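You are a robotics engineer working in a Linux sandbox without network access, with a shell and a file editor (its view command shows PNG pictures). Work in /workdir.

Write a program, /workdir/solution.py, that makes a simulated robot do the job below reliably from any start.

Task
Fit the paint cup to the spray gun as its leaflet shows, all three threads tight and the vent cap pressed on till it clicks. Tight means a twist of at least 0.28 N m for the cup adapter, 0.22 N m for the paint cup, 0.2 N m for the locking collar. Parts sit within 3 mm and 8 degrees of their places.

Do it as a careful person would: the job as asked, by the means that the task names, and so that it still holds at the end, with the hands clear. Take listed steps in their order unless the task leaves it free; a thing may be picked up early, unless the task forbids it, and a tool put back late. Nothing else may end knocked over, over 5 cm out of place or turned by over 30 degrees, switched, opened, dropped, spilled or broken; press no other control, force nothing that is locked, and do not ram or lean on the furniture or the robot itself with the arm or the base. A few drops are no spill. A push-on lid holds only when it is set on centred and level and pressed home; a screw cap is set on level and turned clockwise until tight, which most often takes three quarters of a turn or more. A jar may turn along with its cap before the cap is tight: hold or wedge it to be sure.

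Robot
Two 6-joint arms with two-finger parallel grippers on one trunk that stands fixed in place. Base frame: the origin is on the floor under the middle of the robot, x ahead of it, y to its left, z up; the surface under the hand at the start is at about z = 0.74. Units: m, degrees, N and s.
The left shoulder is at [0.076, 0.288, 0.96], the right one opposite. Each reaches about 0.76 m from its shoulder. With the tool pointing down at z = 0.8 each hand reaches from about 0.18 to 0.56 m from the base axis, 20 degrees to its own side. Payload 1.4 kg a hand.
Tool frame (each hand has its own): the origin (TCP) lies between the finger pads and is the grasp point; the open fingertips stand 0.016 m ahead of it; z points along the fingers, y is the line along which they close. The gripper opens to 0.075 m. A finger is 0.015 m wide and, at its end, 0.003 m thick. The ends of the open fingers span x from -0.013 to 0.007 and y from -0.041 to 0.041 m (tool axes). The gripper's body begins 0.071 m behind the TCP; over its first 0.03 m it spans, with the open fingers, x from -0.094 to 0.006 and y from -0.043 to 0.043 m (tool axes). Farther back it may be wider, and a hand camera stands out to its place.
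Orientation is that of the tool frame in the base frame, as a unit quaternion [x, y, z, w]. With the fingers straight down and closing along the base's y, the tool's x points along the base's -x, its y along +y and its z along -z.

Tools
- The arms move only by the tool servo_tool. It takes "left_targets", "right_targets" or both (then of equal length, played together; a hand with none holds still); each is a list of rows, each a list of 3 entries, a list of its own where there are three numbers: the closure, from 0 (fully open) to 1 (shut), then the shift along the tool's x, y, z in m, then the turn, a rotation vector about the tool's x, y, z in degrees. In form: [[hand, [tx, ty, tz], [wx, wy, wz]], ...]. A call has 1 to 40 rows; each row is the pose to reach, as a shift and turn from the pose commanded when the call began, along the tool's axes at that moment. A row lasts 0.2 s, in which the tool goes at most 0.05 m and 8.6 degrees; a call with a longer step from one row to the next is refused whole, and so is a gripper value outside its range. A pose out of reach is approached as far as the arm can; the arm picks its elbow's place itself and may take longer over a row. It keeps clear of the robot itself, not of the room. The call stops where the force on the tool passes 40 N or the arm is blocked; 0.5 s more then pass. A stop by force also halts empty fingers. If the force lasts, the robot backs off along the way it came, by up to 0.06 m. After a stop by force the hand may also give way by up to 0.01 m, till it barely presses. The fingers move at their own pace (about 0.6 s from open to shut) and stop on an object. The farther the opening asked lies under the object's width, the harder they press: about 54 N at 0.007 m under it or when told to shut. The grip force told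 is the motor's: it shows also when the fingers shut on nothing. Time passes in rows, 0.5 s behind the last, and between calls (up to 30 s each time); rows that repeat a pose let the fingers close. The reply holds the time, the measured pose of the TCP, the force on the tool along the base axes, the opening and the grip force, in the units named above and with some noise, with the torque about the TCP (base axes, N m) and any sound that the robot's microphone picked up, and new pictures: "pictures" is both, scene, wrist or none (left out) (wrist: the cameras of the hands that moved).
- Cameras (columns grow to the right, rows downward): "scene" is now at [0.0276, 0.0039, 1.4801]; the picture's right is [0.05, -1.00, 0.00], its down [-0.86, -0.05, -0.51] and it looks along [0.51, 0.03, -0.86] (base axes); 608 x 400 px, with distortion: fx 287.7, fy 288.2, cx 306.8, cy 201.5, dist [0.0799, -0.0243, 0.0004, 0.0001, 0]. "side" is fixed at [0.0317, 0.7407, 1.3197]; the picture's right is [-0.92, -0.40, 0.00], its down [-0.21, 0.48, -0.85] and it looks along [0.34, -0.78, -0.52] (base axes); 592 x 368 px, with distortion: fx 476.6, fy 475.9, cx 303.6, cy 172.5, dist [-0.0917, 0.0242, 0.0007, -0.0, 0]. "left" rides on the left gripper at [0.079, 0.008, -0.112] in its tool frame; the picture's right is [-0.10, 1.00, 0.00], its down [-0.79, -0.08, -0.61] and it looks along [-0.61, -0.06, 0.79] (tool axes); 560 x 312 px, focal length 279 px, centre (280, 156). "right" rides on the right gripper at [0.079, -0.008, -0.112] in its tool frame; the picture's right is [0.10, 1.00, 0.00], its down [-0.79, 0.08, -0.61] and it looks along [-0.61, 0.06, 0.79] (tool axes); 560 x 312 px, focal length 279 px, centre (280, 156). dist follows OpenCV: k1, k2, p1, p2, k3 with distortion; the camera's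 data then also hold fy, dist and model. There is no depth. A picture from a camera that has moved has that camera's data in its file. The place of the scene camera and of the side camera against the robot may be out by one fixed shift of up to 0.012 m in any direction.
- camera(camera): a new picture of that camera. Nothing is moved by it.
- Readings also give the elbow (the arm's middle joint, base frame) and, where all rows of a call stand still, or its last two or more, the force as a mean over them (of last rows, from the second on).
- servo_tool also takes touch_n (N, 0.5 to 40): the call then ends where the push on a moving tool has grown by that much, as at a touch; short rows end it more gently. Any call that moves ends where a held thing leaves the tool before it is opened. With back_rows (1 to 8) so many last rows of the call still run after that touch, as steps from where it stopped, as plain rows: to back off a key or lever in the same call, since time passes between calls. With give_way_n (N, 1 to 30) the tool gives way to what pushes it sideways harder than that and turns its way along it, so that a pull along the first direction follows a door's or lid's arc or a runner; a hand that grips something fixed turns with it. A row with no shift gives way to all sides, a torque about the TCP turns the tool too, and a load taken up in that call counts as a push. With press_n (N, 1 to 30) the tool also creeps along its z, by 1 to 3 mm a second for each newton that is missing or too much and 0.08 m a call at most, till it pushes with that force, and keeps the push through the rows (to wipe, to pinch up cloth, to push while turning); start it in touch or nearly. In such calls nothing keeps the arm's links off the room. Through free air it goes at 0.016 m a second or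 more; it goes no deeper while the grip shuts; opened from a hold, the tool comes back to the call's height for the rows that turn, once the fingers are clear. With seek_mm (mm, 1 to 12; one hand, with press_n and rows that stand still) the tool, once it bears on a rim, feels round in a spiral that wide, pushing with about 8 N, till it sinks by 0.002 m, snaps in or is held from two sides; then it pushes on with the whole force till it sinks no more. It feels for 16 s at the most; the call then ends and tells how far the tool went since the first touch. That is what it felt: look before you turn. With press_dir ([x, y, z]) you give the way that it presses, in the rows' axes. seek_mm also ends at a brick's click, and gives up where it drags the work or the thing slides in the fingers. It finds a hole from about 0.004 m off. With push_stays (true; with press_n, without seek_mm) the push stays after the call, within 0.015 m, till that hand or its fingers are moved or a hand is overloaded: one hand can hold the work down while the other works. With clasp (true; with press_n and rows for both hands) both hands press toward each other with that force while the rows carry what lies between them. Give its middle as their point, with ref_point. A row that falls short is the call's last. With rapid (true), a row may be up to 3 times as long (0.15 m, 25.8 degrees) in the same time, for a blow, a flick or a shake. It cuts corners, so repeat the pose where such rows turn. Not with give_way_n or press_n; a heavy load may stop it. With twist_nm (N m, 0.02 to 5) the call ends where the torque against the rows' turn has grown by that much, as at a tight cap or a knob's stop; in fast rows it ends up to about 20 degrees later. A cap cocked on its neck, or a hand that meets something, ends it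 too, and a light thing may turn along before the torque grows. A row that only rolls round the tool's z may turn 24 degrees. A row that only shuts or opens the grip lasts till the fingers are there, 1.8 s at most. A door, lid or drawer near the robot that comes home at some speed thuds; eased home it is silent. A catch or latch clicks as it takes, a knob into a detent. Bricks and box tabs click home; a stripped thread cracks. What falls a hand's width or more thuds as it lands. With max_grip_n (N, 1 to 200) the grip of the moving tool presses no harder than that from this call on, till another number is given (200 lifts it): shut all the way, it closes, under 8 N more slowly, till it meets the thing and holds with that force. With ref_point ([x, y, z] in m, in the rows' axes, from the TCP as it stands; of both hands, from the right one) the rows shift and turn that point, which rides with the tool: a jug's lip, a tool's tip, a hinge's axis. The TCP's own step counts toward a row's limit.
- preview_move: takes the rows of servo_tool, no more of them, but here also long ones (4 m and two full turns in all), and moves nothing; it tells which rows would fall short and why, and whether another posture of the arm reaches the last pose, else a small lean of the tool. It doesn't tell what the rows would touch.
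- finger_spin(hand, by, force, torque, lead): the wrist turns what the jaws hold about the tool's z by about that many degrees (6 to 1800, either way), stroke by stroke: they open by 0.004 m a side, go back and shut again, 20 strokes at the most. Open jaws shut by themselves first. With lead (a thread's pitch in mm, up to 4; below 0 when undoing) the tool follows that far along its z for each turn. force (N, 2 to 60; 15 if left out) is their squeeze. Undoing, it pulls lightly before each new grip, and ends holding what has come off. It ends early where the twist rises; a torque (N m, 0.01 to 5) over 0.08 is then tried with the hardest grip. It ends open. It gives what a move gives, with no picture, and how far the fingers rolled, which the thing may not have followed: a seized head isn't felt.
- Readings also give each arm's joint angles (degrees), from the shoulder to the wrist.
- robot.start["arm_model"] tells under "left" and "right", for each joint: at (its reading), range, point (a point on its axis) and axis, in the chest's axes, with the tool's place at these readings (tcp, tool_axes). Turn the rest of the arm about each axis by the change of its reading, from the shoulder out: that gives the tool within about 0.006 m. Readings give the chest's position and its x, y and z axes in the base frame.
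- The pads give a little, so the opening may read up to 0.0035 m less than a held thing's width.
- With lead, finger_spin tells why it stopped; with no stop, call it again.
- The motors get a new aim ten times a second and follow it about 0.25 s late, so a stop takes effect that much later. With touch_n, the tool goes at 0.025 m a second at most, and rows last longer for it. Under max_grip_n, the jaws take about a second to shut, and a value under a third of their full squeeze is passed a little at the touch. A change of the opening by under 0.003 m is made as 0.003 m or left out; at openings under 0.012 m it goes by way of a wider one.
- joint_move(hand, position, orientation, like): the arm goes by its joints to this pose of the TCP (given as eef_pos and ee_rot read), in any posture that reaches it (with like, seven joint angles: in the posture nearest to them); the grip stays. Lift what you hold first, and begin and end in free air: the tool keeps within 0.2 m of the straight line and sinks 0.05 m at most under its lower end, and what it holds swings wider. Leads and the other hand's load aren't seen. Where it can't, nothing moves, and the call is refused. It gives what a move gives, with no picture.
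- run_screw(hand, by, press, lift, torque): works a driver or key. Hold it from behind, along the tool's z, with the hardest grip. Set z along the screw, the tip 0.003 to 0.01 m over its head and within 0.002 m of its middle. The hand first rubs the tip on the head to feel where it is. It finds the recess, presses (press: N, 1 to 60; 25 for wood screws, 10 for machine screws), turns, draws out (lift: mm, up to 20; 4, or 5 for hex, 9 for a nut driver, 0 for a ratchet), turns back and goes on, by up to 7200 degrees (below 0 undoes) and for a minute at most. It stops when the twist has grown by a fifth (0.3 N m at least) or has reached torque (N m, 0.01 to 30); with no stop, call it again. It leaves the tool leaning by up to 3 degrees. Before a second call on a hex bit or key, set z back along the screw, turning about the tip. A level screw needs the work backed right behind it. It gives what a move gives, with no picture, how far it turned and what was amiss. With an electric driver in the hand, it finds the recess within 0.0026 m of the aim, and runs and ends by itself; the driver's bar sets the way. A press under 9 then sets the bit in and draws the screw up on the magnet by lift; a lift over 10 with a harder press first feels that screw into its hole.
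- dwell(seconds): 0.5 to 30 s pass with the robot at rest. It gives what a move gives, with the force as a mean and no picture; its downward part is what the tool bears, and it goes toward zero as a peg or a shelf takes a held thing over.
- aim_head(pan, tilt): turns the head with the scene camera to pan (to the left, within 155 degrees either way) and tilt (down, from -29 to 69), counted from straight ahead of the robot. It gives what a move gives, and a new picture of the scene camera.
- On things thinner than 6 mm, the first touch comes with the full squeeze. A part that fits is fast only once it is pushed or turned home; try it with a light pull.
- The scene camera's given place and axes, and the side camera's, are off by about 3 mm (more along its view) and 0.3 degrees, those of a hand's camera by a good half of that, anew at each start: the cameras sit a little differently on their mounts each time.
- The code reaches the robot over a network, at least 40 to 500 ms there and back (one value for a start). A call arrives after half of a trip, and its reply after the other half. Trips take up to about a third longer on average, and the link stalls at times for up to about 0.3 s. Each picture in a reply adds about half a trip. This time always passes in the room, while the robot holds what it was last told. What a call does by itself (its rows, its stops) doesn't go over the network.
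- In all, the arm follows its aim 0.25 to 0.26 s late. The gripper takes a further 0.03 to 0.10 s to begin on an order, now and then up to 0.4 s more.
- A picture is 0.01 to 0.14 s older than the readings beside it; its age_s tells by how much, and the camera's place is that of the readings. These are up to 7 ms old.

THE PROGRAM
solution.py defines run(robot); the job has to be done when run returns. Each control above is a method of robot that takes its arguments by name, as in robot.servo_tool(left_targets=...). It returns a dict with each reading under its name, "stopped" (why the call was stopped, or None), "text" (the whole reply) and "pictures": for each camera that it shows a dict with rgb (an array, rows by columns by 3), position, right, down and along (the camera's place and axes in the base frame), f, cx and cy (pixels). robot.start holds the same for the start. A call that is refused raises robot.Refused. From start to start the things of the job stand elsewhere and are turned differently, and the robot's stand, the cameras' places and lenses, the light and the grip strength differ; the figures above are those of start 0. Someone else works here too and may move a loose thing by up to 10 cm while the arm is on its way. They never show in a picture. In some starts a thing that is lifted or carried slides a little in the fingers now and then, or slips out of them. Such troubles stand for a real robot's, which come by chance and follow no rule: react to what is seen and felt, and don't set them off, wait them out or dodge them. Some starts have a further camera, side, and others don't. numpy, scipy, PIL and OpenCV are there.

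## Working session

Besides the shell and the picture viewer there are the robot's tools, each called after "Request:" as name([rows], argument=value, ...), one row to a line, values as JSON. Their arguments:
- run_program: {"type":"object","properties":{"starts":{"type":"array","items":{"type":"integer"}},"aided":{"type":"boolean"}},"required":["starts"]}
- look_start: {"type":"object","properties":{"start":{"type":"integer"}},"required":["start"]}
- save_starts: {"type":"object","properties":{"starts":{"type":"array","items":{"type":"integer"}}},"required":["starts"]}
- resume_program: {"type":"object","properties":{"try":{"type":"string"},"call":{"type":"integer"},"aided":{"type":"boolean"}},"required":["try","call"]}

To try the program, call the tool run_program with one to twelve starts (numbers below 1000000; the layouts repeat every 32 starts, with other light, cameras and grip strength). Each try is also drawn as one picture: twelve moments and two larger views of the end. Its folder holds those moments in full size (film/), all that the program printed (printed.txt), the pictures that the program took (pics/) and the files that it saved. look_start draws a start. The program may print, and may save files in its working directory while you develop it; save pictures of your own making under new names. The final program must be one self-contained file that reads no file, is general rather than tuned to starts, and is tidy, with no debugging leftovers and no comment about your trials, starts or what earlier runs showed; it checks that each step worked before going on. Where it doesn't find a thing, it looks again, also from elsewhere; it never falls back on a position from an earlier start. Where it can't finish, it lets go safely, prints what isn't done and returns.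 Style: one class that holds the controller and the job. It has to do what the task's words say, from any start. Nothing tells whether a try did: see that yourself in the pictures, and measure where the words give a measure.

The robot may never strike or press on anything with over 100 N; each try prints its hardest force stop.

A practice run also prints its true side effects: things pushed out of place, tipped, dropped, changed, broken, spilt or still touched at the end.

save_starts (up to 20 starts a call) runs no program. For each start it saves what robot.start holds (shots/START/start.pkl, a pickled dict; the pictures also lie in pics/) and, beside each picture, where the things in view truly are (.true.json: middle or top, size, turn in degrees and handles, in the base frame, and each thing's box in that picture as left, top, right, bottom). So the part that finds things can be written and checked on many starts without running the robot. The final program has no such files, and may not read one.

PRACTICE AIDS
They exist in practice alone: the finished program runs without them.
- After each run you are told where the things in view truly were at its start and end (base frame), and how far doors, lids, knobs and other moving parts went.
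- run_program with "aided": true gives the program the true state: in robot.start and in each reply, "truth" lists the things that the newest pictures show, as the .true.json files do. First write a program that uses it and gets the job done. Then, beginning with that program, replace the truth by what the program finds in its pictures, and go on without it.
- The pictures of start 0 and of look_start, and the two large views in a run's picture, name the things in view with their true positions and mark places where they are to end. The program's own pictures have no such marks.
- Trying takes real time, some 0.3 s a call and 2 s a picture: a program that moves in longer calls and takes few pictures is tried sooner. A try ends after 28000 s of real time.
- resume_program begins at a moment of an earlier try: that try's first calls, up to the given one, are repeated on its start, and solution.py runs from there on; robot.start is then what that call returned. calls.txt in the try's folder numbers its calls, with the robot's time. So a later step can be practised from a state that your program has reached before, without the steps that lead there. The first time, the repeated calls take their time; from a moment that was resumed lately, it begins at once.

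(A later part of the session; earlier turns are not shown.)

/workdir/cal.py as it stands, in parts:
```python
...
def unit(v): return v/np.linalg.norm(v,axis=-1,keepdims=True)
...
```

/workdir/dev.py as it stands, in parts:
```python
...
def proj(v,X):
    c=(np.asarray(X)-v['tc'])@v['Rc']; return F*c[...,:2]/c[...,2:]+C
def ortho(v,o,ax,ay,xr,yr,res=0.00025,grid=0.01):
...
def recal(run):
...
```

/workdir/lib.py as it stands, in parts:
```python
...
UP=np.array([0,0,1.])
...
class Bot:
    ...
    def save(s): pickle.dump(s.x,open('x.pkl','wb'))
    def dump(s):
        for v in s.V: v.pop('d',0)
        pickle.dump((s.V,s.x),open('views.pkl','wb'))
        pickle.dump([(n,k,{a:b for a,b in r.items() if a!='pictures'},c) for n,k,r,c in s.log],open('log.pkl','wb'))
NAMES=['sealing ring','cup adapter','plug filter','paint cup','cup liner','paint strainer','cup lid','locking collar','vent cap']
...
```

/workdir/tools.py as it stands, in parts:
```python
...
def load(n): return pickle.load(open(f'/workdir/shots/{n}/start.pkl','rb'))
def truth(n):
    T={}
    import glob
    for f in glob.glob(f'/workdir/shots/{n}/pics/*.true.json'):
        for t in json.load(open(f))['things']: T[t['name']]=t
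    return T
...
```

```bash
cd /workdir; cat lib.py dev.py tools.py build.sh
```

```text
from kin import *
from cal import *
import pickle
np.set_printoptions(precision=1,suppress=True,linewidth=200)
HANDS=('left','right'); SG={'left':1,'right':-1}
UP=np.array([0,0,1.])
def hand_mask(h):
    m=np.full((312,560),255,np.uint8)
    for P in ([(78,255),(200,116),(218,122),(218,286),(284,286),(284,246),(362,240),(348,106),(362,106),(470,195),(512,258),(470,312),(130,312)],):
        P=np.array(P)
        if h=='right': P[:,0]=559-P[:,0]
        cv2.fillPoly(m,[P],0)
    return m
class Bot:
    def __init__(s,robot):
        s.r=robot; s.last=robot.start
        m=robot.start.get('arm_model') or pickle.load(open('/workdir/shots/0/start.pkl','rb'))['arm_model']
        s.arm={h:Arm(m[h],np.array(robot.start['chest position'])) for h in HANDS}
        s.x={h:np.zeros(NP) for h in HANDS}
        s.cmd={h:s.read(h) for h in s.arm}
        s.grip={h:0. for h in s.arm}
        s.log=[]; s.V=[]; s.T={}
        for t in s.last.get('truth',[]): s.T[t['name']]=t
    def read(s,h):
        return np.array(s.last[h+'_eef_pos']),Rot.from_quat(s.last[h+'_ee_rot']).as_matrix()
    def q(s,h): return np.radians(s.last[h+'_joint angles'])[J]
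    def dq(s,h,q):
        p,R,P,Ax=s.arm[h].fk(q); fl=FLEX.copy(); fl[1:5]+=s.x[h][12:16]
        return s.x[h][:6]+fl*gravity(P,Ax,R)
    def pose(s,h):
        q=s.q(h); p0,R0=s.arm[h].fk(q)[:2]; p1,R1=s.arm[h].fk(q+s.dq(h,q))[:2]; p,R=s.read(h); D=R1@R0.T
        return p1+D@(p-p0)+shift(s.arm[h],s.x[h])[0],D@R
    def solve(s,h,p,R,q=None):
        A=s.arm[h]; rng=A.rng; A.rng=rng+s.x[h][:6,None]
        qt,e=A.ik(p-shift(A,s.x[h])[0],R,q); A.rng=rng
        q=qt-s.dq(h,qt); q=qt-s.dq(h,q)
        return q,e
    def ok(s,h,p,R,m=0.05):
        q,e=s.solve(h,p,R); A=s.arm[h]
        return e<1e-4 and np.min(np.minimum(q-A.rng[:,0],A.rng[:,1]-q))>m and q[2]>0.42
    def call(s,name,**k):
        s.last=getattr(s.r,name)(**k); s.log.append((name,k,s.last,dict(s.cmd)))
        for t in s.last.get('truth',[]): s.T[t['name']]=t
        for c,p in s.last.get('pictures',{}).items():
            if c in HANDS:
                s.V.append(dict(h=c,rgb=p['rgb'],t=np.array(p['position']),R=Rot.from_matrix(np.c_[p['right'],p['down'],p['along']]).as_matrix(),q=s.q(c),pose=s.pose(c),poses={h:s.pose(h) for h in HANDS},w={h:s.last[h+'_grip_width'] for h in HANDS},T=dict(s.T),tag=getattr(s,'tag',''),i=len(s.log)))
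        return s.last
    def send(s,h,poses,grip=None,hold=0,**k):
        p0,R0=s.cmd[h]
        if grip is not None: s.grip[h]=grip
        poses=list(poses)+[poses[-1]]*hold
        while poses:
            part,poses=poses[:40],poses[40:]; p0,R0=s.cmd[h]
            rows=[[s.grip[h],(R0.T@(p-p0)).tolist(),np.degrees(log(R0.T@R)).tolist()] for p,R in part]
            s.cmd[h]=part[-1]
            r=s.call('servo_tool',**{h+'_targets':rows},**k)
            if r['stopped']:
                print('STOPPED',r['stopped']); s.cmd[h]=s.read(h); break
            if 'short by' in r['text']:
                print('SHORT',s.sound()); s.cmd[h]=s.read(h); break
        return r
    def line(s,h,p1,R1,step=0.03,dstep=7,**k):
        p0,R0=s.cmd[h]; w=log(R1@R0.T)
        n=int(max(1,np.ceil(np.linalg.norm(p1-p0)/step),np.ceil(np.degrees(np.linalg.norm(w))/dstep)))
        return s.send(h,[(p0+(p1-p0)*i/n,rot(w*i/n)@R0) for i in range(1,n+1)],**k)
    def move(s,h,p,R,**k):
        q,e=s.solve(h,np.array(p,float),R,s.q(h))
        if e>1e-3: print('UNREACHABLE',h,p,e)
        return s.line(h,*s.arm[h].fk(q)[:2],**k)
    def jm(s,h,p,R,**k):
        q,e=s.solve(h,np.array(p,float),R); A=s.arm[h]
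        if e>1e-3: print('UNREACHABLE',h,p,e)
        q0=A.ik(*s.cmd[h],s.q(h))[0]
        for n in range(1,80):
            ps=[s.cmd[h]]+[A.fk(q0+(q-q0)*i/n)[:2] for i in range(1,n+1)]
            if all(np.linalg.norm(a[0]-b[0])<0.045 and np.linalg.norm(log(a[1].T@b[1]))<0.14 for a,b in zip(ps,ps[1:])): break
        return s.send(h,ps[1:],**k)
    def settle(s,h,p,R,n=3,gain=1.0,tol=0.0005,**k):
        for i in range(n):
            p1,R1=s.pose(h); e=p-p1; w=log(R@R1.T)
            if np.linalg.norm(e)<tol and np.linalg.norm(w)<0.01: break
            s.line(h,s.cmd[h][0]+gain*e,rot(gain*w)@s.cmd[h][1],**k)
    def show(s,h,tag=''):
        p,R=s.read(h); pc,Rc=s.cmd[h]
        print(tag,'t',s.last['clock'],'p',s.pose(h)[0]*1000,'lag',(p-pc)*1000,'rlag',np.degrees(log(R@Rc.T)),'F',s.last[h+'_ft_force'],'T',s.last[h+'_torque'],'w',s.last[h+'_grip_width'],s.last[h+'_finger_force'],s.sound())
    def sound(s):
        return [l for l in s.last['text'].split('\n') if not l.startswith(('left_','right_','clock','chest','head','left joints allow','right joints allow','hardest press','stops so far'))]
    def park(s,h): s.jm(h,[0.30,0.36*SG[h],0.98],tool(0,10))
    def calibrate(s,g):
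        s.park('left'); s.park('right')
        for h in HANDS:
            sg=SG[h]
            for x,y,z,yaw,tilt,roll in ((0.30,0.38,0.90,-10,0,0),(0.40,0.33,0.92,-60,15,15),(0.40,0.22,0.96,5,25,-15),(0.40,0.10,0.97,-45,25,-10),(0.33,0.0,0.97,20,20,0),(0.22,0.08,0.95,-10,0,20),(0.2,0.2,0.88,-50,5,-15),(0.28,0.25,0.86,15,-5,10)):
                p=np.array([x,y*sg,z]); R=tool(yaw*sg,tilt)@rot([0,0,np.radians(roll*sg)])
                if not s.ok(h,p,R): print('skip',h,p); continue
                s.jm(h,p,R,pictures='wrist',hold=1); features(s.V[-1],hand_mask(h))
            s.park(h)
        x,_=calibrate(s.V,s.arm,True)
        s.x=dict(zip(HANDS,x))
        for k in x: print('  off',np.degrees(k[:6]),'cam',np.degrees(k[6:9]),k[9:12]*1000,'shift',k[16:]*1000)
        s.save()
    def save(s): pickle.dump(s.x,open('x.pkl','wb'))
    def dump(s):
        for v in s.V: v.pop('d',0)
        pickle.dump((s.V,s.x),open('views.pkl','wb'))
        pickle.dump([(n,k,{a:b for a,b in r.items() if a!='pictures'},c) for n,k,r,c in s.log],open('log.pkl','wb'))
NAMES=['sealing ring','cup adapter','plug filter','paint cup','cup liner','paint strainer','cup lid','locking collar','vent cap']
def radial(h,p): return np.degrees(np.arctan2(p[1]-0.3*SG[h],p[0]-0.06))
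from tools import *
from lib import *
ARMS={h:Arm(load(0)['arm_model'][h],np.array([0,0,0.96])) for h in HANDS}
def loadv(run,recal=False):
    V,x=pickle.load(open(f'/workdir/runs/{run}/views.pkl','rb'))
    for v in V: v['tc'],v['Rc']=campose(ARMS[v['h']],x[v['h']],v)[:2]
    return V,x
def proj(v,X):
    c=(np.asarray(X)-v['tc'])@v['Rc']; return F*c[...,:2]/c[...,2:]+C
def ortho(v,o,ax,ay,xr,yr,res=0.00025,grid=0.01):
    xs=np.arange(xr[0],xr[1],res); ys=np.arange(yr[1],yr[0],-res)
    X=o+xs[None,:,None]*np.asarray(ax)+ys[:,None,None]*np.asarray(ay); uv=proj(v,X).astype(np.float32)
    im=cv2.remap(v['rgb'],uv[...,0],uv[...,1],cv2.INTER_CUBIC)
    im=(255*(im/255.)**0.6).astype(np.uint8)
    if grid:
      for g in np.arange(np.ceil(xr[0]/grid),xr[1]/grid):
        k=int(round((g*grid-xr[0])/res)); im[::3,k:k+1]=(0,255,0) if g else (255,0,0); cv2.putText(im,'%d'%round(g*grid*1000),(k+1,10),0,0.35,(255,255,0))
      for g in np.arange(np.ceil(yr[0]/grid),yr[1]/grid):
        k=int(round((yr[1]-g*grid)/res)); im[k:k+1,::3]=(0,255,0) if g else (255,0,0); cv2.putText(im,'%d'%round(g*grid*1000),(1,k-1),0,0.35,(255,255,0))
    return im
import os
def recal(run):
    f=f'/workdir/tmp/rc_{run}.pkl'
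    V,x=pickle.load(open(f'/workdir/runs/{run}/views.pkl','rb'))
    if os.path.exists(f): x=pickle.load(open(f,'rb'))
    else:
        W=[v for v in V if v['w'][v['h']]>0.07]
        for v in W: features(v,hand_mask(v['h']))
        W=[v for v in W if len(v['kp'])>20]
        x=dict(zip(HANDS,calibrate(W,ARMS,True)[0])); pickle.dump(x,open(f,'wb'))
    for v in V: v['tc'],v['Rc']=campose(ARMS[v['h']],x[v['h']],v)[:2]
    return V,x
import pickle, json, numpy as np, cv2
from PIL import Image
def load(n): return pickle.load(open(f'/workdir/shots/{n}/start.pkl','rb'))
def truth(n):
    T={}
    import glob
    for f in glob.glob(f'/workdir/shots/{n}/pics/*.true.json'):
        for t in json.load(open(f))['things']: T[t['name']]=t
    return T
def save(name,img,s=1):
    if s!=1: img=cv2.resize(img,None,fx=s,fy=s,interpolation=cv2.INTER_CUBIC)
    Image.fromarray(img).save('/workdir/tmp/'+name+'.png')
#!/bin/bash
# usage: build.sh a.py b.py ... -> solution.py
cat "$@" | grep -v '^from \(kin\|cal\|lib\|vis\|tools\|geo\) import' > /workdir/solution.py
python3 -m py_compile /workdir/solution.py
```

View /workdir/start0/pics/000_scene.png

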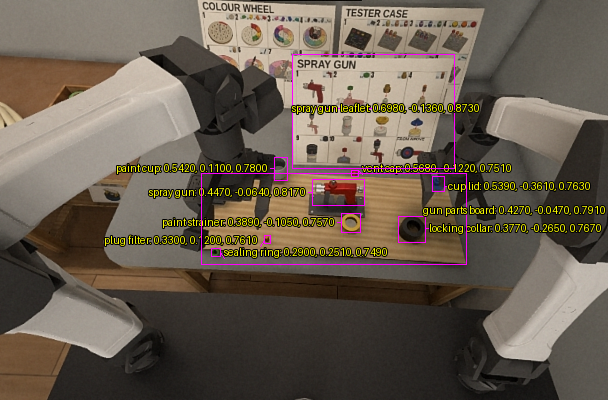

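View /workdir/start0/pics/000_side.png

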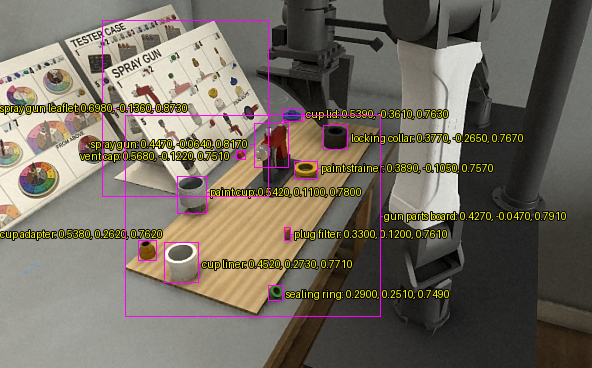

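```bash
cd /workdir; cat ex3.py; ls runs; ls tmp | head -80; cat shots/4/pics/000_scene.true.json | head -c 3000
```

```text
from lib import *
def run(robot):
    b=Bot(robot)
    g=np.array(b.T['spray gun']['centre'])
    b.calibrate(g)
    def views(h,P,dist,L):
        o='right' if h=='left' else 'left'; sg=SG[h]
        for yw,tl in L:
            Ro=tool(yw*sg,tl); cam=np.array([0.079,0,-0.112]); look=rot([0,0.27,0])@np.array([-0.61,0,0.79])
            po=P-Ro@(cam+dist*look)
            if not b.ok(o,po,Ro): print('no',po,yw,tl); continue
            b.jm(o,po,Ro,pictures='wrist',hold=1)
        b.park(o)
    try:
      todo=[]
      for k in NAMES:
        t=b.T[k]; c=np.array(t['centre']); h='left' if c[1]>0 else 'right'; r=np.hypot(c[0]-.06,c[1]-.3*SG[h])
        d=min(np.linalg.norm((c-b.T[o]['centre'])[:2]) for o in NAMES if o!=k)
        if t['tilt']==0 and 0.27<r<0.47 and abs(c[1]-g[1])>0.14 and d>0.07 and t['foot_top_z'][0]>0.745 and c[1]>-0.33: todo.append(k)
      for name in todo[:4]:
        b.tag=name
        t=b.T[name]; c=np.array(t['centre']); h='left' if c[1]>0 else 'right'; sg=SG[h]
        top=t['foot_top_z'][1]
        p=np.array([c[0],c[1],max(0.749+0.021,top+0.008)])
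        yaw=radial(h,c)*0.7; R=tool(yaw,10); p=p-R[:,2]*0*0.005-np.r_[R[:2,2],0]*0.012
        b.jm(h,[*p[:2],0.93],tool(yaw,20),grip=0)
        b.move(h,p+0.05*UP,R)
        for dy,tl in ((-25,15),(25,15),(0,0)):
            if b.ok(h,p+0.012*UP,tool(yaw+dy,tl)): b.move(h,p+0.012*UP,tool(yaw+dy,tl),pictures='wrist',hold=1)
        b.move(h,p+0.012*UP,R)
        b.move(h,p,R,step=0.01); b.show(h,name); b.settle(h,p,R,1); b.show(h,'s1')
        b.send(h,[b.cmd[h]],grip=1,max_grip_n=12,hold=3,pictures='wrist'); b.show(h,'grip')
        b.move(h,p+0.05*UP,R); print(b.T[name],b.pose(h)[0]*1000)
        b.move(h,[*p[:2],0.93],tool(yaw,20))
        P=np.array([0.36,0.08*sg,1.02]); RP=tool(20*sg,15)
        b.jm(h,P,RP,pictures='wrist')
        views(h,P-0.02*UP,0.17,((75,66),(60,85),(70,40)))
        b.jm(h,P+[0.04,0,0.05],tool(-40*sg,70),pictures='wrist')
        views(h,P+[0.055,-0.015*sg,0.045],0.2,((60,85),))
        b.jm(h,[*p[:2],0.93],tool(yaw,20)); b.move(h,p+0.03*UP,R); b.move(h,p,R,step=0.01); b.send(h,[b.cmd[h]],grip=0,hold=2); b.move(h,p+0.05*UP,R);b.move(h,[*p[:2],0.93],tool(yaw,20))
        b.park(h)
      b.tag='hand'
      for gr,yw in ((0,0),(1,0),(0,-80),(0,80)):
        P=np.array([0.34,0.12,0.98]); b.jm('left',P,tool(yw,5),grip=gr,hold=2)
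        views('left',P+[0,0,0.06],0.3,((80,68),))
      b.park('left')
    finally: b.dump()
003_start0
004_start4
006_start31
006_start33
006_start4
007_start31
008_start11
008_start12
008_start15
008_start20
008_start27
008_start4
all.txt
ba_006_start31.pkl
ba_006_start33.pkl
ba_006_start4.pkl
cal_006_start31.pkl
cal_006_start33.pkl
cal_006_start4.pkl
left.png
m.png
rc_008_start12.pkl
rc_008_start15.pkl
rc_008_start27.pkl
right.png
{"time_s": 0.0, "things": [{"name": "sealing ring", "centre": [0.463, 0.169, 0.753], "size": [0.022, 0.021, 0.008], "yaw": -56.0, "tilt": 0, "foot_top_z": [0.749, 0.757]}, {"name": "plug filter", "centre": [0.289, 0.086, 0.761], "size": [0.012, 0.012, 0.024], "yaw": 178.0, "tilt": 0, "foot_top_z": [0.749, 0.773], "box": [308, 206, 311, 212]}, {"name": "cup liner", "centre": [0.337, 0.351, 0.771], "size": [0.052, 0.051, 0.045], "yaw": 131.0, "tilt": 0, "foot_top_z": [0.749, 0.794], "box": [228, 165, 247, 183]}, {"name": "paint strainer", "centre": [0.499, -0.193, 0.757], "size": [0.052, 0.051, 0.017], "yaw": -7.0, "tilt": 0, "foot_top_z": [0.749, 0.766], "box": [397, 167, 414, 183]}, {"name": "cup lid", "centre": [0.33, -0.093, 0.763], "size": [0.052, 0.052, 0.029], "yaw": 57.0, "tilt": 0, "foot_top_z": [0.749, 0.778], "box": [358, 205, 375, 220]}, {"name": "cup adapter", "centre": [0.395, 0.147, 0.762], "size": [0.027, 0.027, 0.026], "yaw": 95.0, "tilt": 0, "foot_top_z": [0.749, 0.775], "box": [297, 173, 304, 182]}, {"name": "paint cup", "centre": [0.251, 0.025, 0.78], "size": [0.052, 0.052, 0.062], "yaw": -136.0, "tilt": 0, "foot_top_z": [0.749, 0.811], "box": [317, 211, 335, 232]}, {"name": "locking collar", "centre": [0.496, -0.101, 0.767], "size": [0.058, 0.057, 0.037], "yaw": -81.0, "tilt": 0, "foot_top_z": [0.749, 0.786], "box": [369,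 158, 389, 179]}, {"name": "vent cap", "centre": [0.46, -0.274, 0.756], "size": [0.02, 0.02, 0.014], "yaw": 125.0, "tilt": 0, "foot_top_z": [0.749, 0.763], "box": [424, 188, 432, 195]}, {"name": "spray gun", "centre": [0.397, 0.036, 0.817], "size": [0.127, 0.031, 0.124], "yaw": -90.0, "tilt": 0, "foot_top_z": [0.755, 0.879], "box": [315, 162, 357, 187]}, {"name": "gun parts board", "centre": [0.377, 0.053, 0.791], "size": [0.7, 0.26, 0.103], "yaw": -90.0, "tilt": 0, "foot_top_z": [0.74, 0.843], "box": [215, 136, 436, 257]}, {"name": "spray gun leaflet", "centre": [0.661, 0.047, 0.873], "size": [0.42, 0.193, 0.265], "yaw": -91.0, "tilt": 0, "foot_top_z": [0.74, 1.005], "box": [292, 33, 440, 161]}]}
```

```bash
cd /workdir; cat > m1.py <<'E'
from dev import *
ims=[]
for n in (2,5,7,26,27,28,29,9,21):
    s=load(n); p=s['pictures']['scene']; T=truth(n)
    b=T['gun parts board']['box']; cx=(b[0]+b[2])//2; cy=(b[1]+b[3])//2
    im=cv2.copyMakeBorder(p['rgb'],100,100,100,100,0)[cy+100-85:cy+100+65,cx+100-150:cx+100+150]
    im=cv2.resize(im,None,fx=2,fy=2,interpolation=cv2.INTER_CUBIC); cv2.putText(im,str(n),(5,20),0,0.7,(255,255,0),2); ims.append(im)
save('m',np.vstack([np.hstack(ims[i:i+3]) for i in (0,3,6)]))
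E
python3 m1.py
```

```text
Traceback (most recent call last):
  File "/workdir/m1.py", line 5, in <module>
    b=T['gun parts board']['box']; cx=(b[0]+b[2])//2; cy=(b[1]+b[3])//2
      ~^^^^^^^^^^^^^^^^^^^
KeyError: 'gun parts board'
```

View /workdir/tmp/m.png

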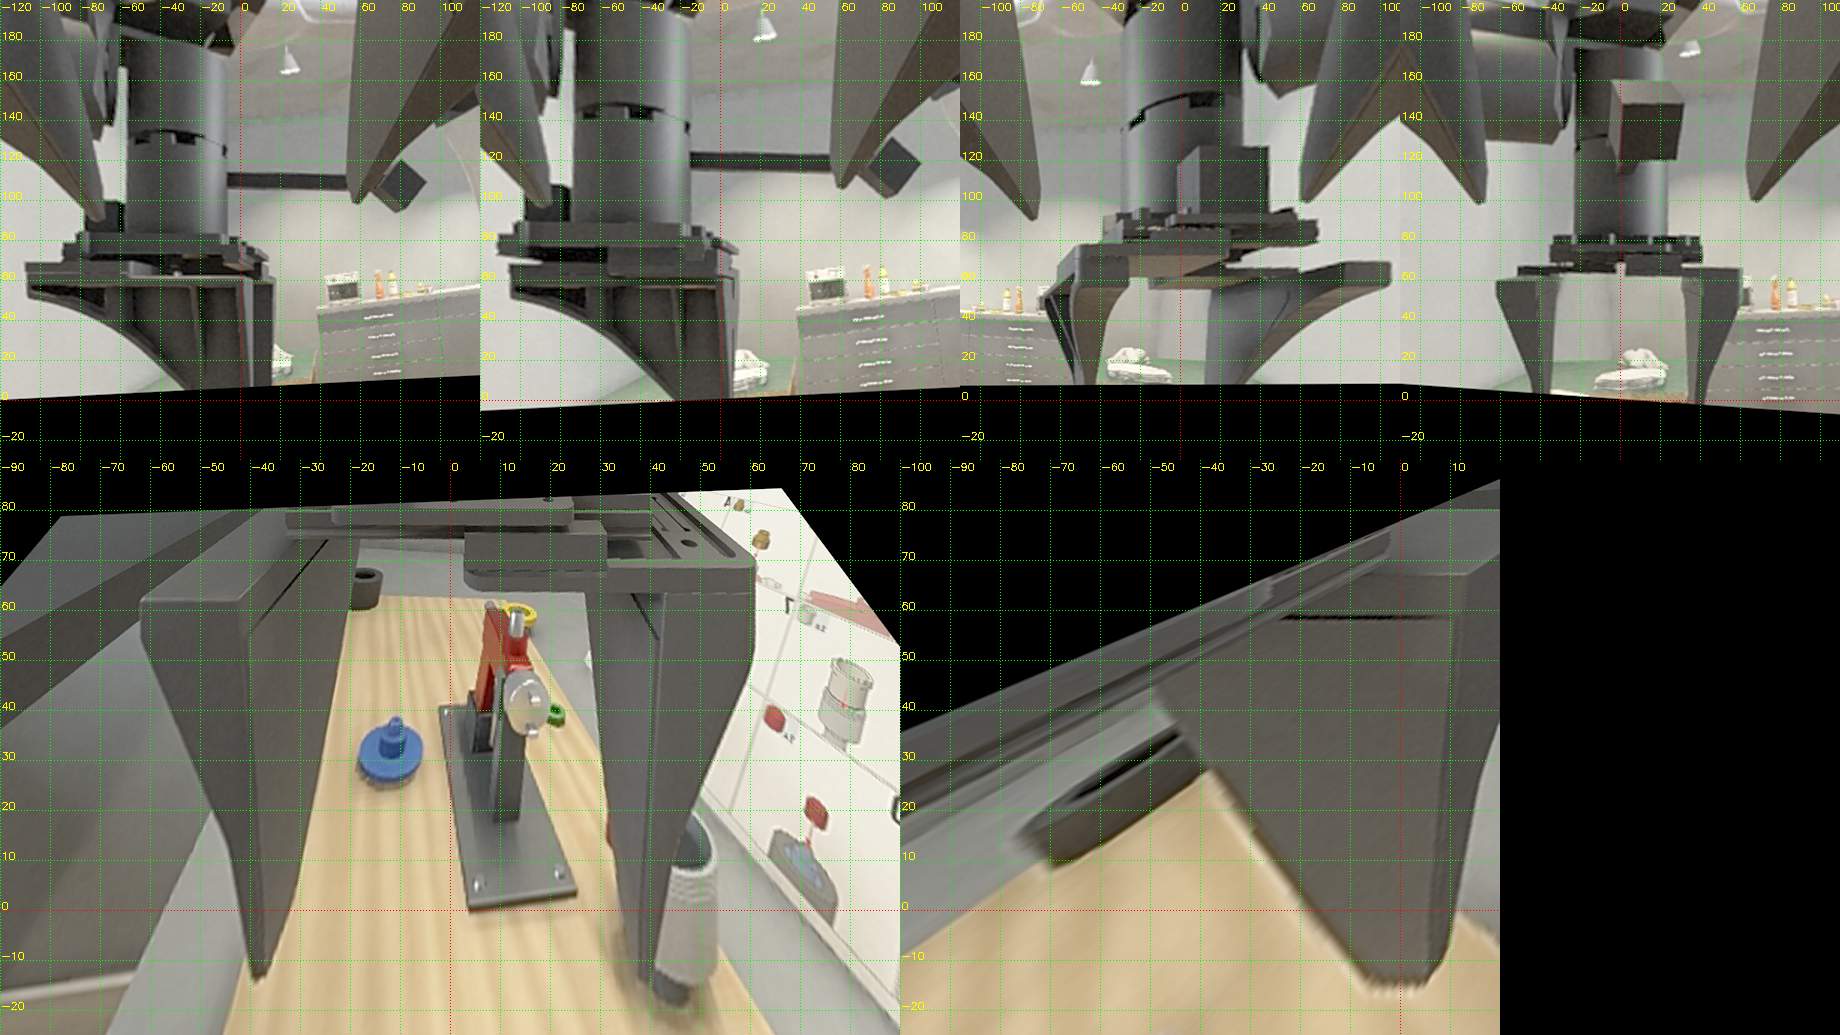

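```bash
cd /workdir; cat > m1.py <<'E'
from dev import *
ims=[]
for n in (2,5,7,26,27,28,29,9,21):
    s=load(n); p=s['pictures']['scene']; T=truth(n)
    c=np.array([p['right'],p['down'],p['along']])@(np.array(T['spray gun']['centre'])-p['position']); cx=int(p['cx']+p['f']*c[0]/c[2]); cy=int(p['cy']+p['f']*c[1]/c[2])
    im=cv2.copyMakeBorder(p['rgb'],100,100,100,100,0)[cy+100-75:cy+100+75,cx+100-150:cx+100+150]
    im=cv2.resize(im,None,fx=1.7,fy=1.7,interpolation=cv2.INTER_CUBIC); cv2.putText(im,str(n),(5,20),0,0.7,(255,255,0),2); ims.append(im)
save('m',np.vstack([np.hstack(ims[i:i+3]) for i in (0,3,6)]))
E
python3 m1.py
```

```text
(no output)
```

View /workdir/tmp/m.png

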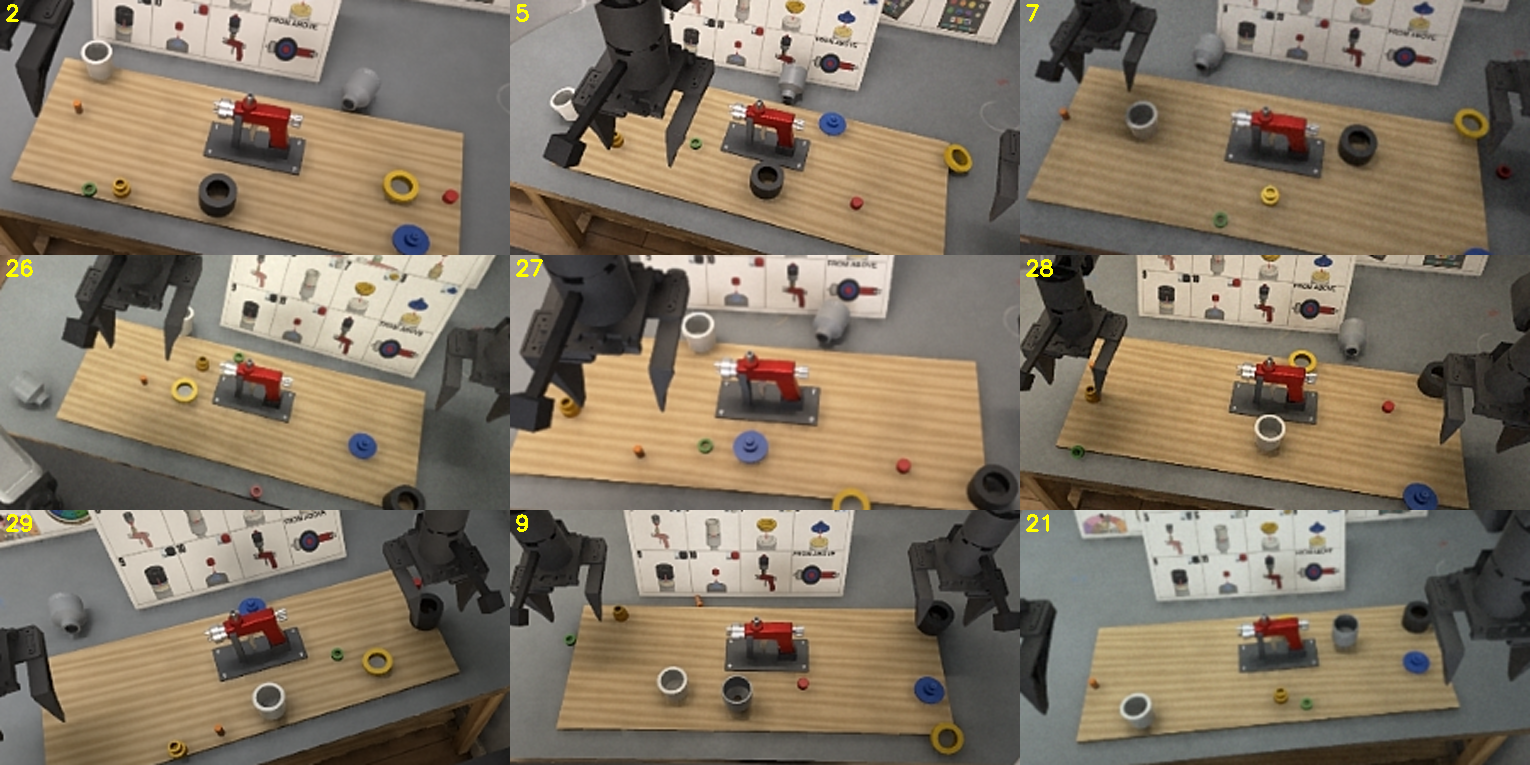

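```bash
cd /workdir; cat > m2.py <<'E'
from dev import *
import glob,sys
# best close views for each part
out={k:[] for k in NAMES+['spray gun']}
for run in ['007_start31','008_start4','008_start11','008_start12','008_start15','008_start20','008_start27']:
    V,x=recal(run)
    for i,v in enumerate(V):
        for k in out:
            t=v['T'][k]; c=np.array(t['centre'])
            if k=='spray gun': c=c+[0,0.025,0.05]
            cc=(c-v['tc'])@v['Rc']
            if cc[2]<0.05: continue
            uv=proj(v,c); 
            if not(30<uv[0]<530 and 20<uv[1]<290): continue
            d=unit(v['tc']-c)
            out[k].append((run,i,round(np.linalg.norm(cc),3),round(np.degrees(np.arcsin(d[2]))),t['tilt'],v['tag']==k,uv.round()))
pickle.dump(out,open('tmp/vw.pkl','wb'))
for k in out:
    print(k,len(out[k]),[o[:5] for o in sorted(out[k],key=lambda o:o[2])[:4]])
E
python3 m2.py 2>&1 | sed 's/np.float64//g'
```

```text
matches 106698 inl 31737 cross 10926
matches 8809 inl 2209 cross 742
matches 10650 inl 2599 cross 647
matches 14639 inl 3502 cross 946
sealing ring 148 [('008_start11', 19, (0.122), 63, 0), ('008_start20', 19, (0.141), 53, 0), ('007_start31', 72, (0.146), 54, 0), ('007_start31', 73, (0.15), 48, 0)]
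cup adapter 123 [('007_start31', 73, (0.131), 52, 0), ('007_start31', 75, (0.133), 47, 0), ('008_start11', 17, (0.141), 49, 0), ('007_start31', 31, (0.144), 44, 0)]
plug filter 91 [('007_start31', 42, (0.134), 44, 0), ('007_start31', 43, (0.134), 43, 0), ('007_start31', 41, (0.136), 43, 0), ('008_start12', 19, (0.138), 51, 0)]
paint cup 178 [('008_start12', 16, (0.123), 50, 0), ('008_start12', 19, (0.136), 40, 0), ('008_start12', 33, (0.142), 4, 13), ('008_start12', 18, (0.149), 53, 0)]
cup liner 151 [('007_start31', 66, (0.143), 44, 4), ('007_start31', 64, (0.144), 46, 0), ('007_start31', 65, (0.144), 44, 3), ('007_start31', 63, (0.146), 46, 0)]
paint strainer 114 [('008_start12', 39, (0.127), 59, 0), ('007_start31', 75, (0.133), 52, 22), ('008_start4', 27, (0.138), 54, 0), ('007_start31', 74, (0.141), 44, 0)]
cup lid 94 [('007_start31', 88, (0.139), 44, 0), ('008_start12', 49, (0.141), 54, 0), ('007_start31', 85, (0.142), 43, 0), ('007_start31', 86, (0.142), 43, 0)]
locking collar 130 [('008_start4', 33, (0.136), -9, 32), ('007_start31', 99, (0.14), 27, 19), ('007_start31', 96, (0.144), 45, 0), ('008_start4', 30, (0.144), 36, 34)]
vent cap 183 [('008_start4', 37, (0.134), 52, 0), ('008_start4', 39, (0.134), 56, 0), ('008_start20', 39, (0.136), 54, 0), ('008_start11', 43, (0.138), -5, 6)]
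spray gun 95 [('007_start31', 16, (0.194), 26, 1), ('007_start31', 18, (0.209), 21, 1), ('007_start31', 20, (0.214), 21, 0), ('007_start31', 94, (0.215), 4, 17)]
```

```bash
cd /workdir; cat > m3.py <<'E'
from dev import *
import sys
out=pickle.load(open('tmp/vw.pkl','rb')); D={}
rows=[]
for k in sys.argv[1].split(','):
    k=(NAMES+['spray gun'])[int(k)]
    L=sorted(out[k],key=lambda o:o[2]); ch=[]
    for lo,hi in ((50,90),(35,50),(15,35),(0,15),(-60,0)):
        c=[o for o in L if lo<=o[3]<hi][:1]; ch+=c
    ch+=[o for o in L if o[3]<25 and o not in ch and o[5]]; ch+=[o for o in L if all(o is not c for c in ch)]
    ims=[]
    for run,i,d,el,tl,_,uv in ch[:6]:
        if run not in D: D[run]=recal(run)[0]
        v=D[run][i]; t=v['T'][k]; c=np.array(t['centre']); s=max(t['size'])*0.8
        if k=='spray gun': c=c+[0,0.025,0.05]; s=0.035
        z=unit(v['tc']-c); ax=unit(np.cross(UP,z)); ay=np.cross(z,ax)
        im=ortho(v,c,ax,ay,(-s,s),(-s,s),2*s/300,0)[:300,:300].copy(); cv2.putText(im,f'{run[4:]} {i} el{el}',(2,12),0,0.45,(0,255,255)); ims.append(im)
    rows.append(np.hstack(ims))
save('m',np.vstack(rows))
E
sed -i 's/ch+=\[o for o in L if o\[3\]<25 and o not in ch and o\[5\]\]/ch+=[o for o in L if o[3]<25 and all(o is not c for c in ch) and o[5]]/' m3.py; python3 m3.py 0,1,2,3,9
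```

```text
(no output)
```

View /workdir/tmp/m.png

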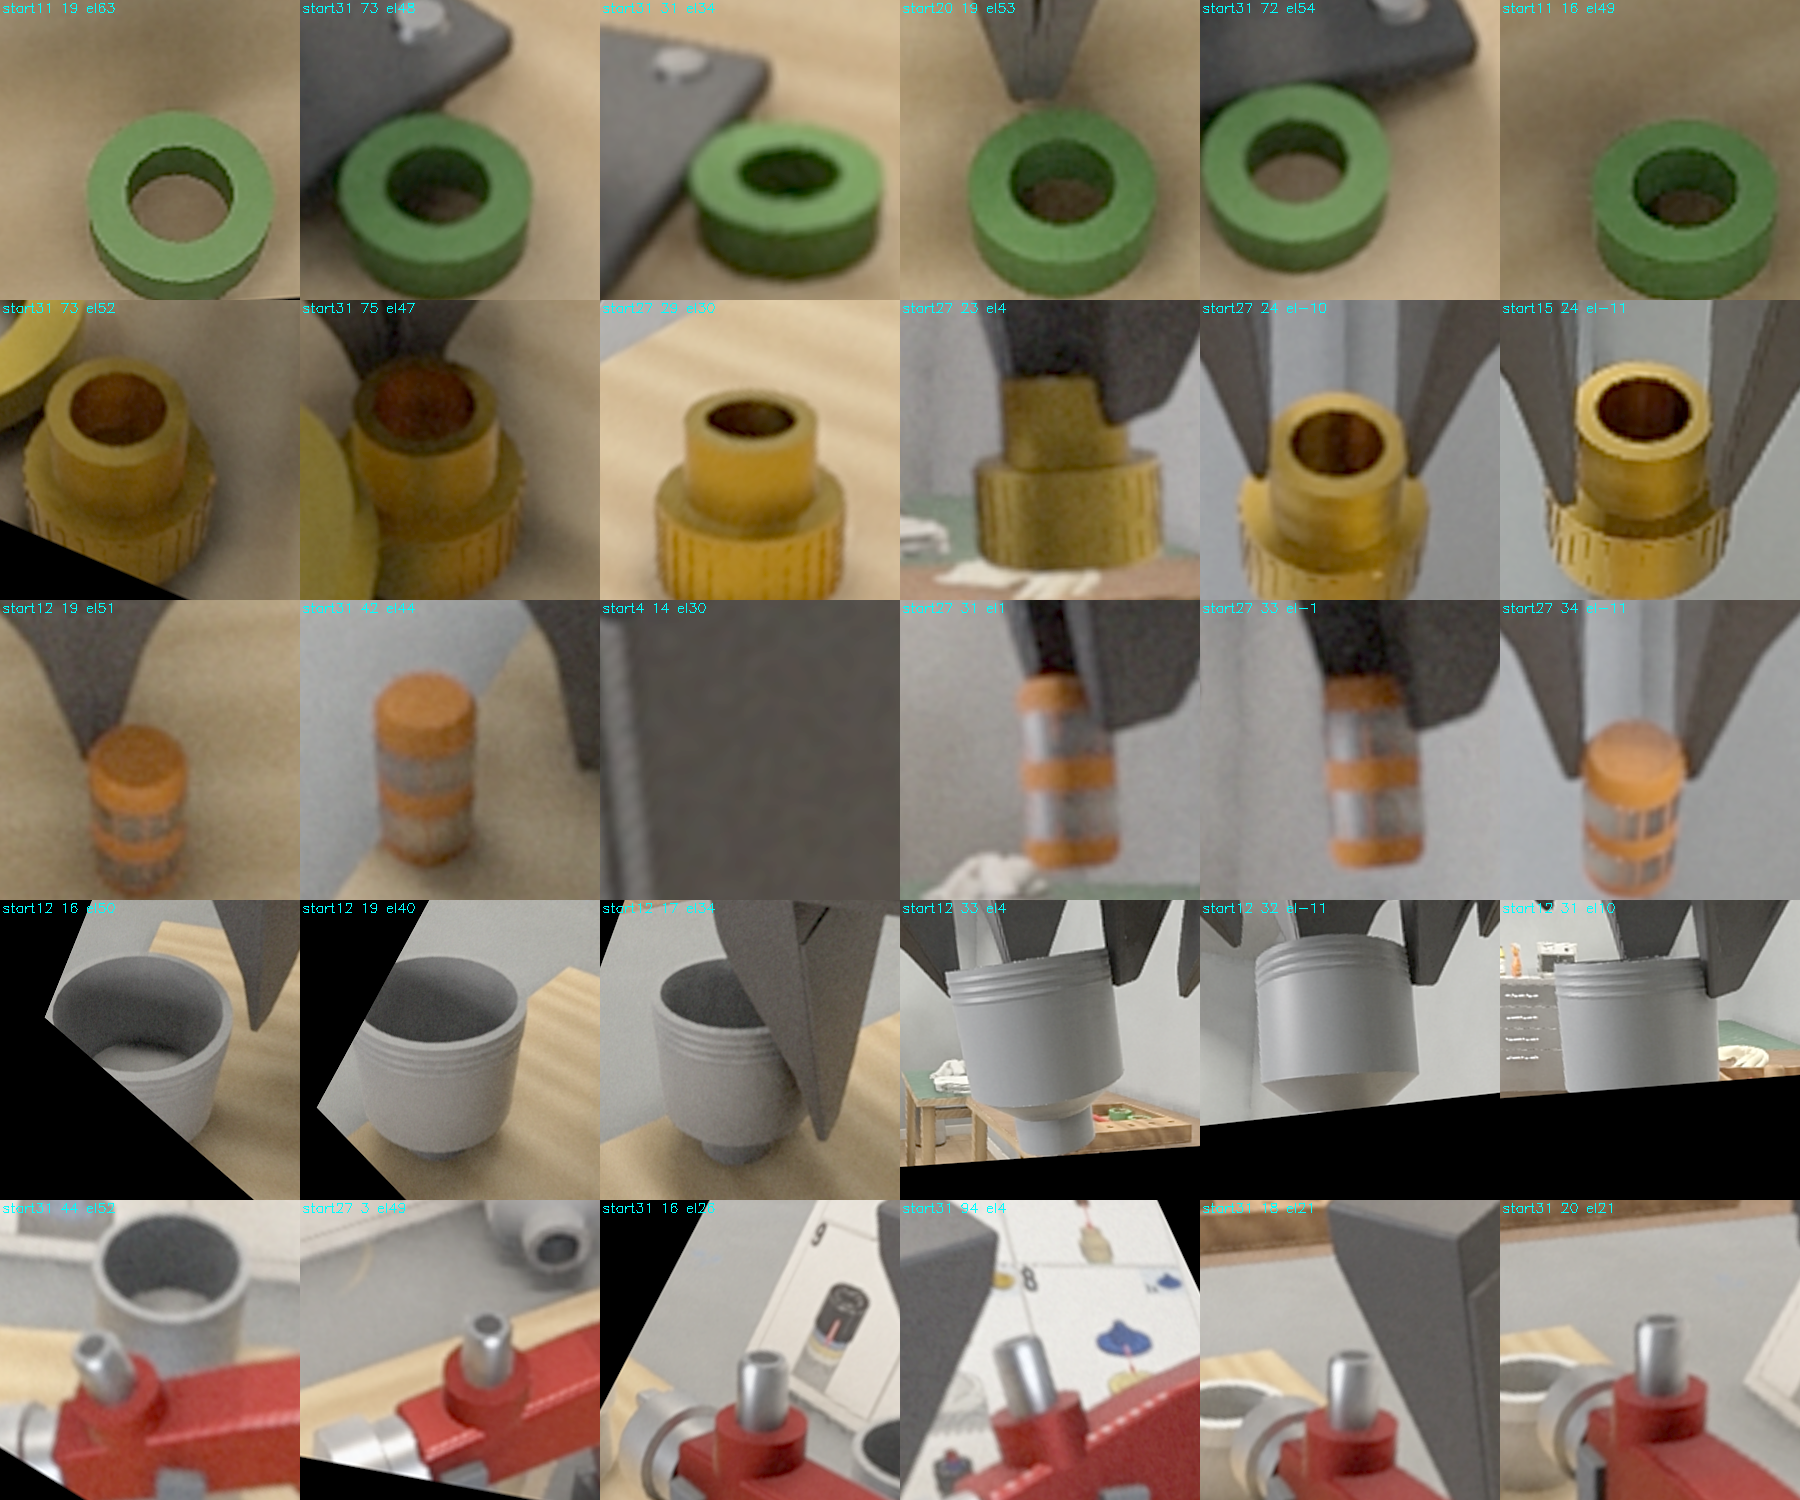

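```bash
cd /workdir; sed -i 's|2\*s/300,0)\[:300,:300\]|2*s/240,0)[:240,:240]|' m3.py; python3 m3.py 4,5,6,7,8
```

```text
(no output)
```

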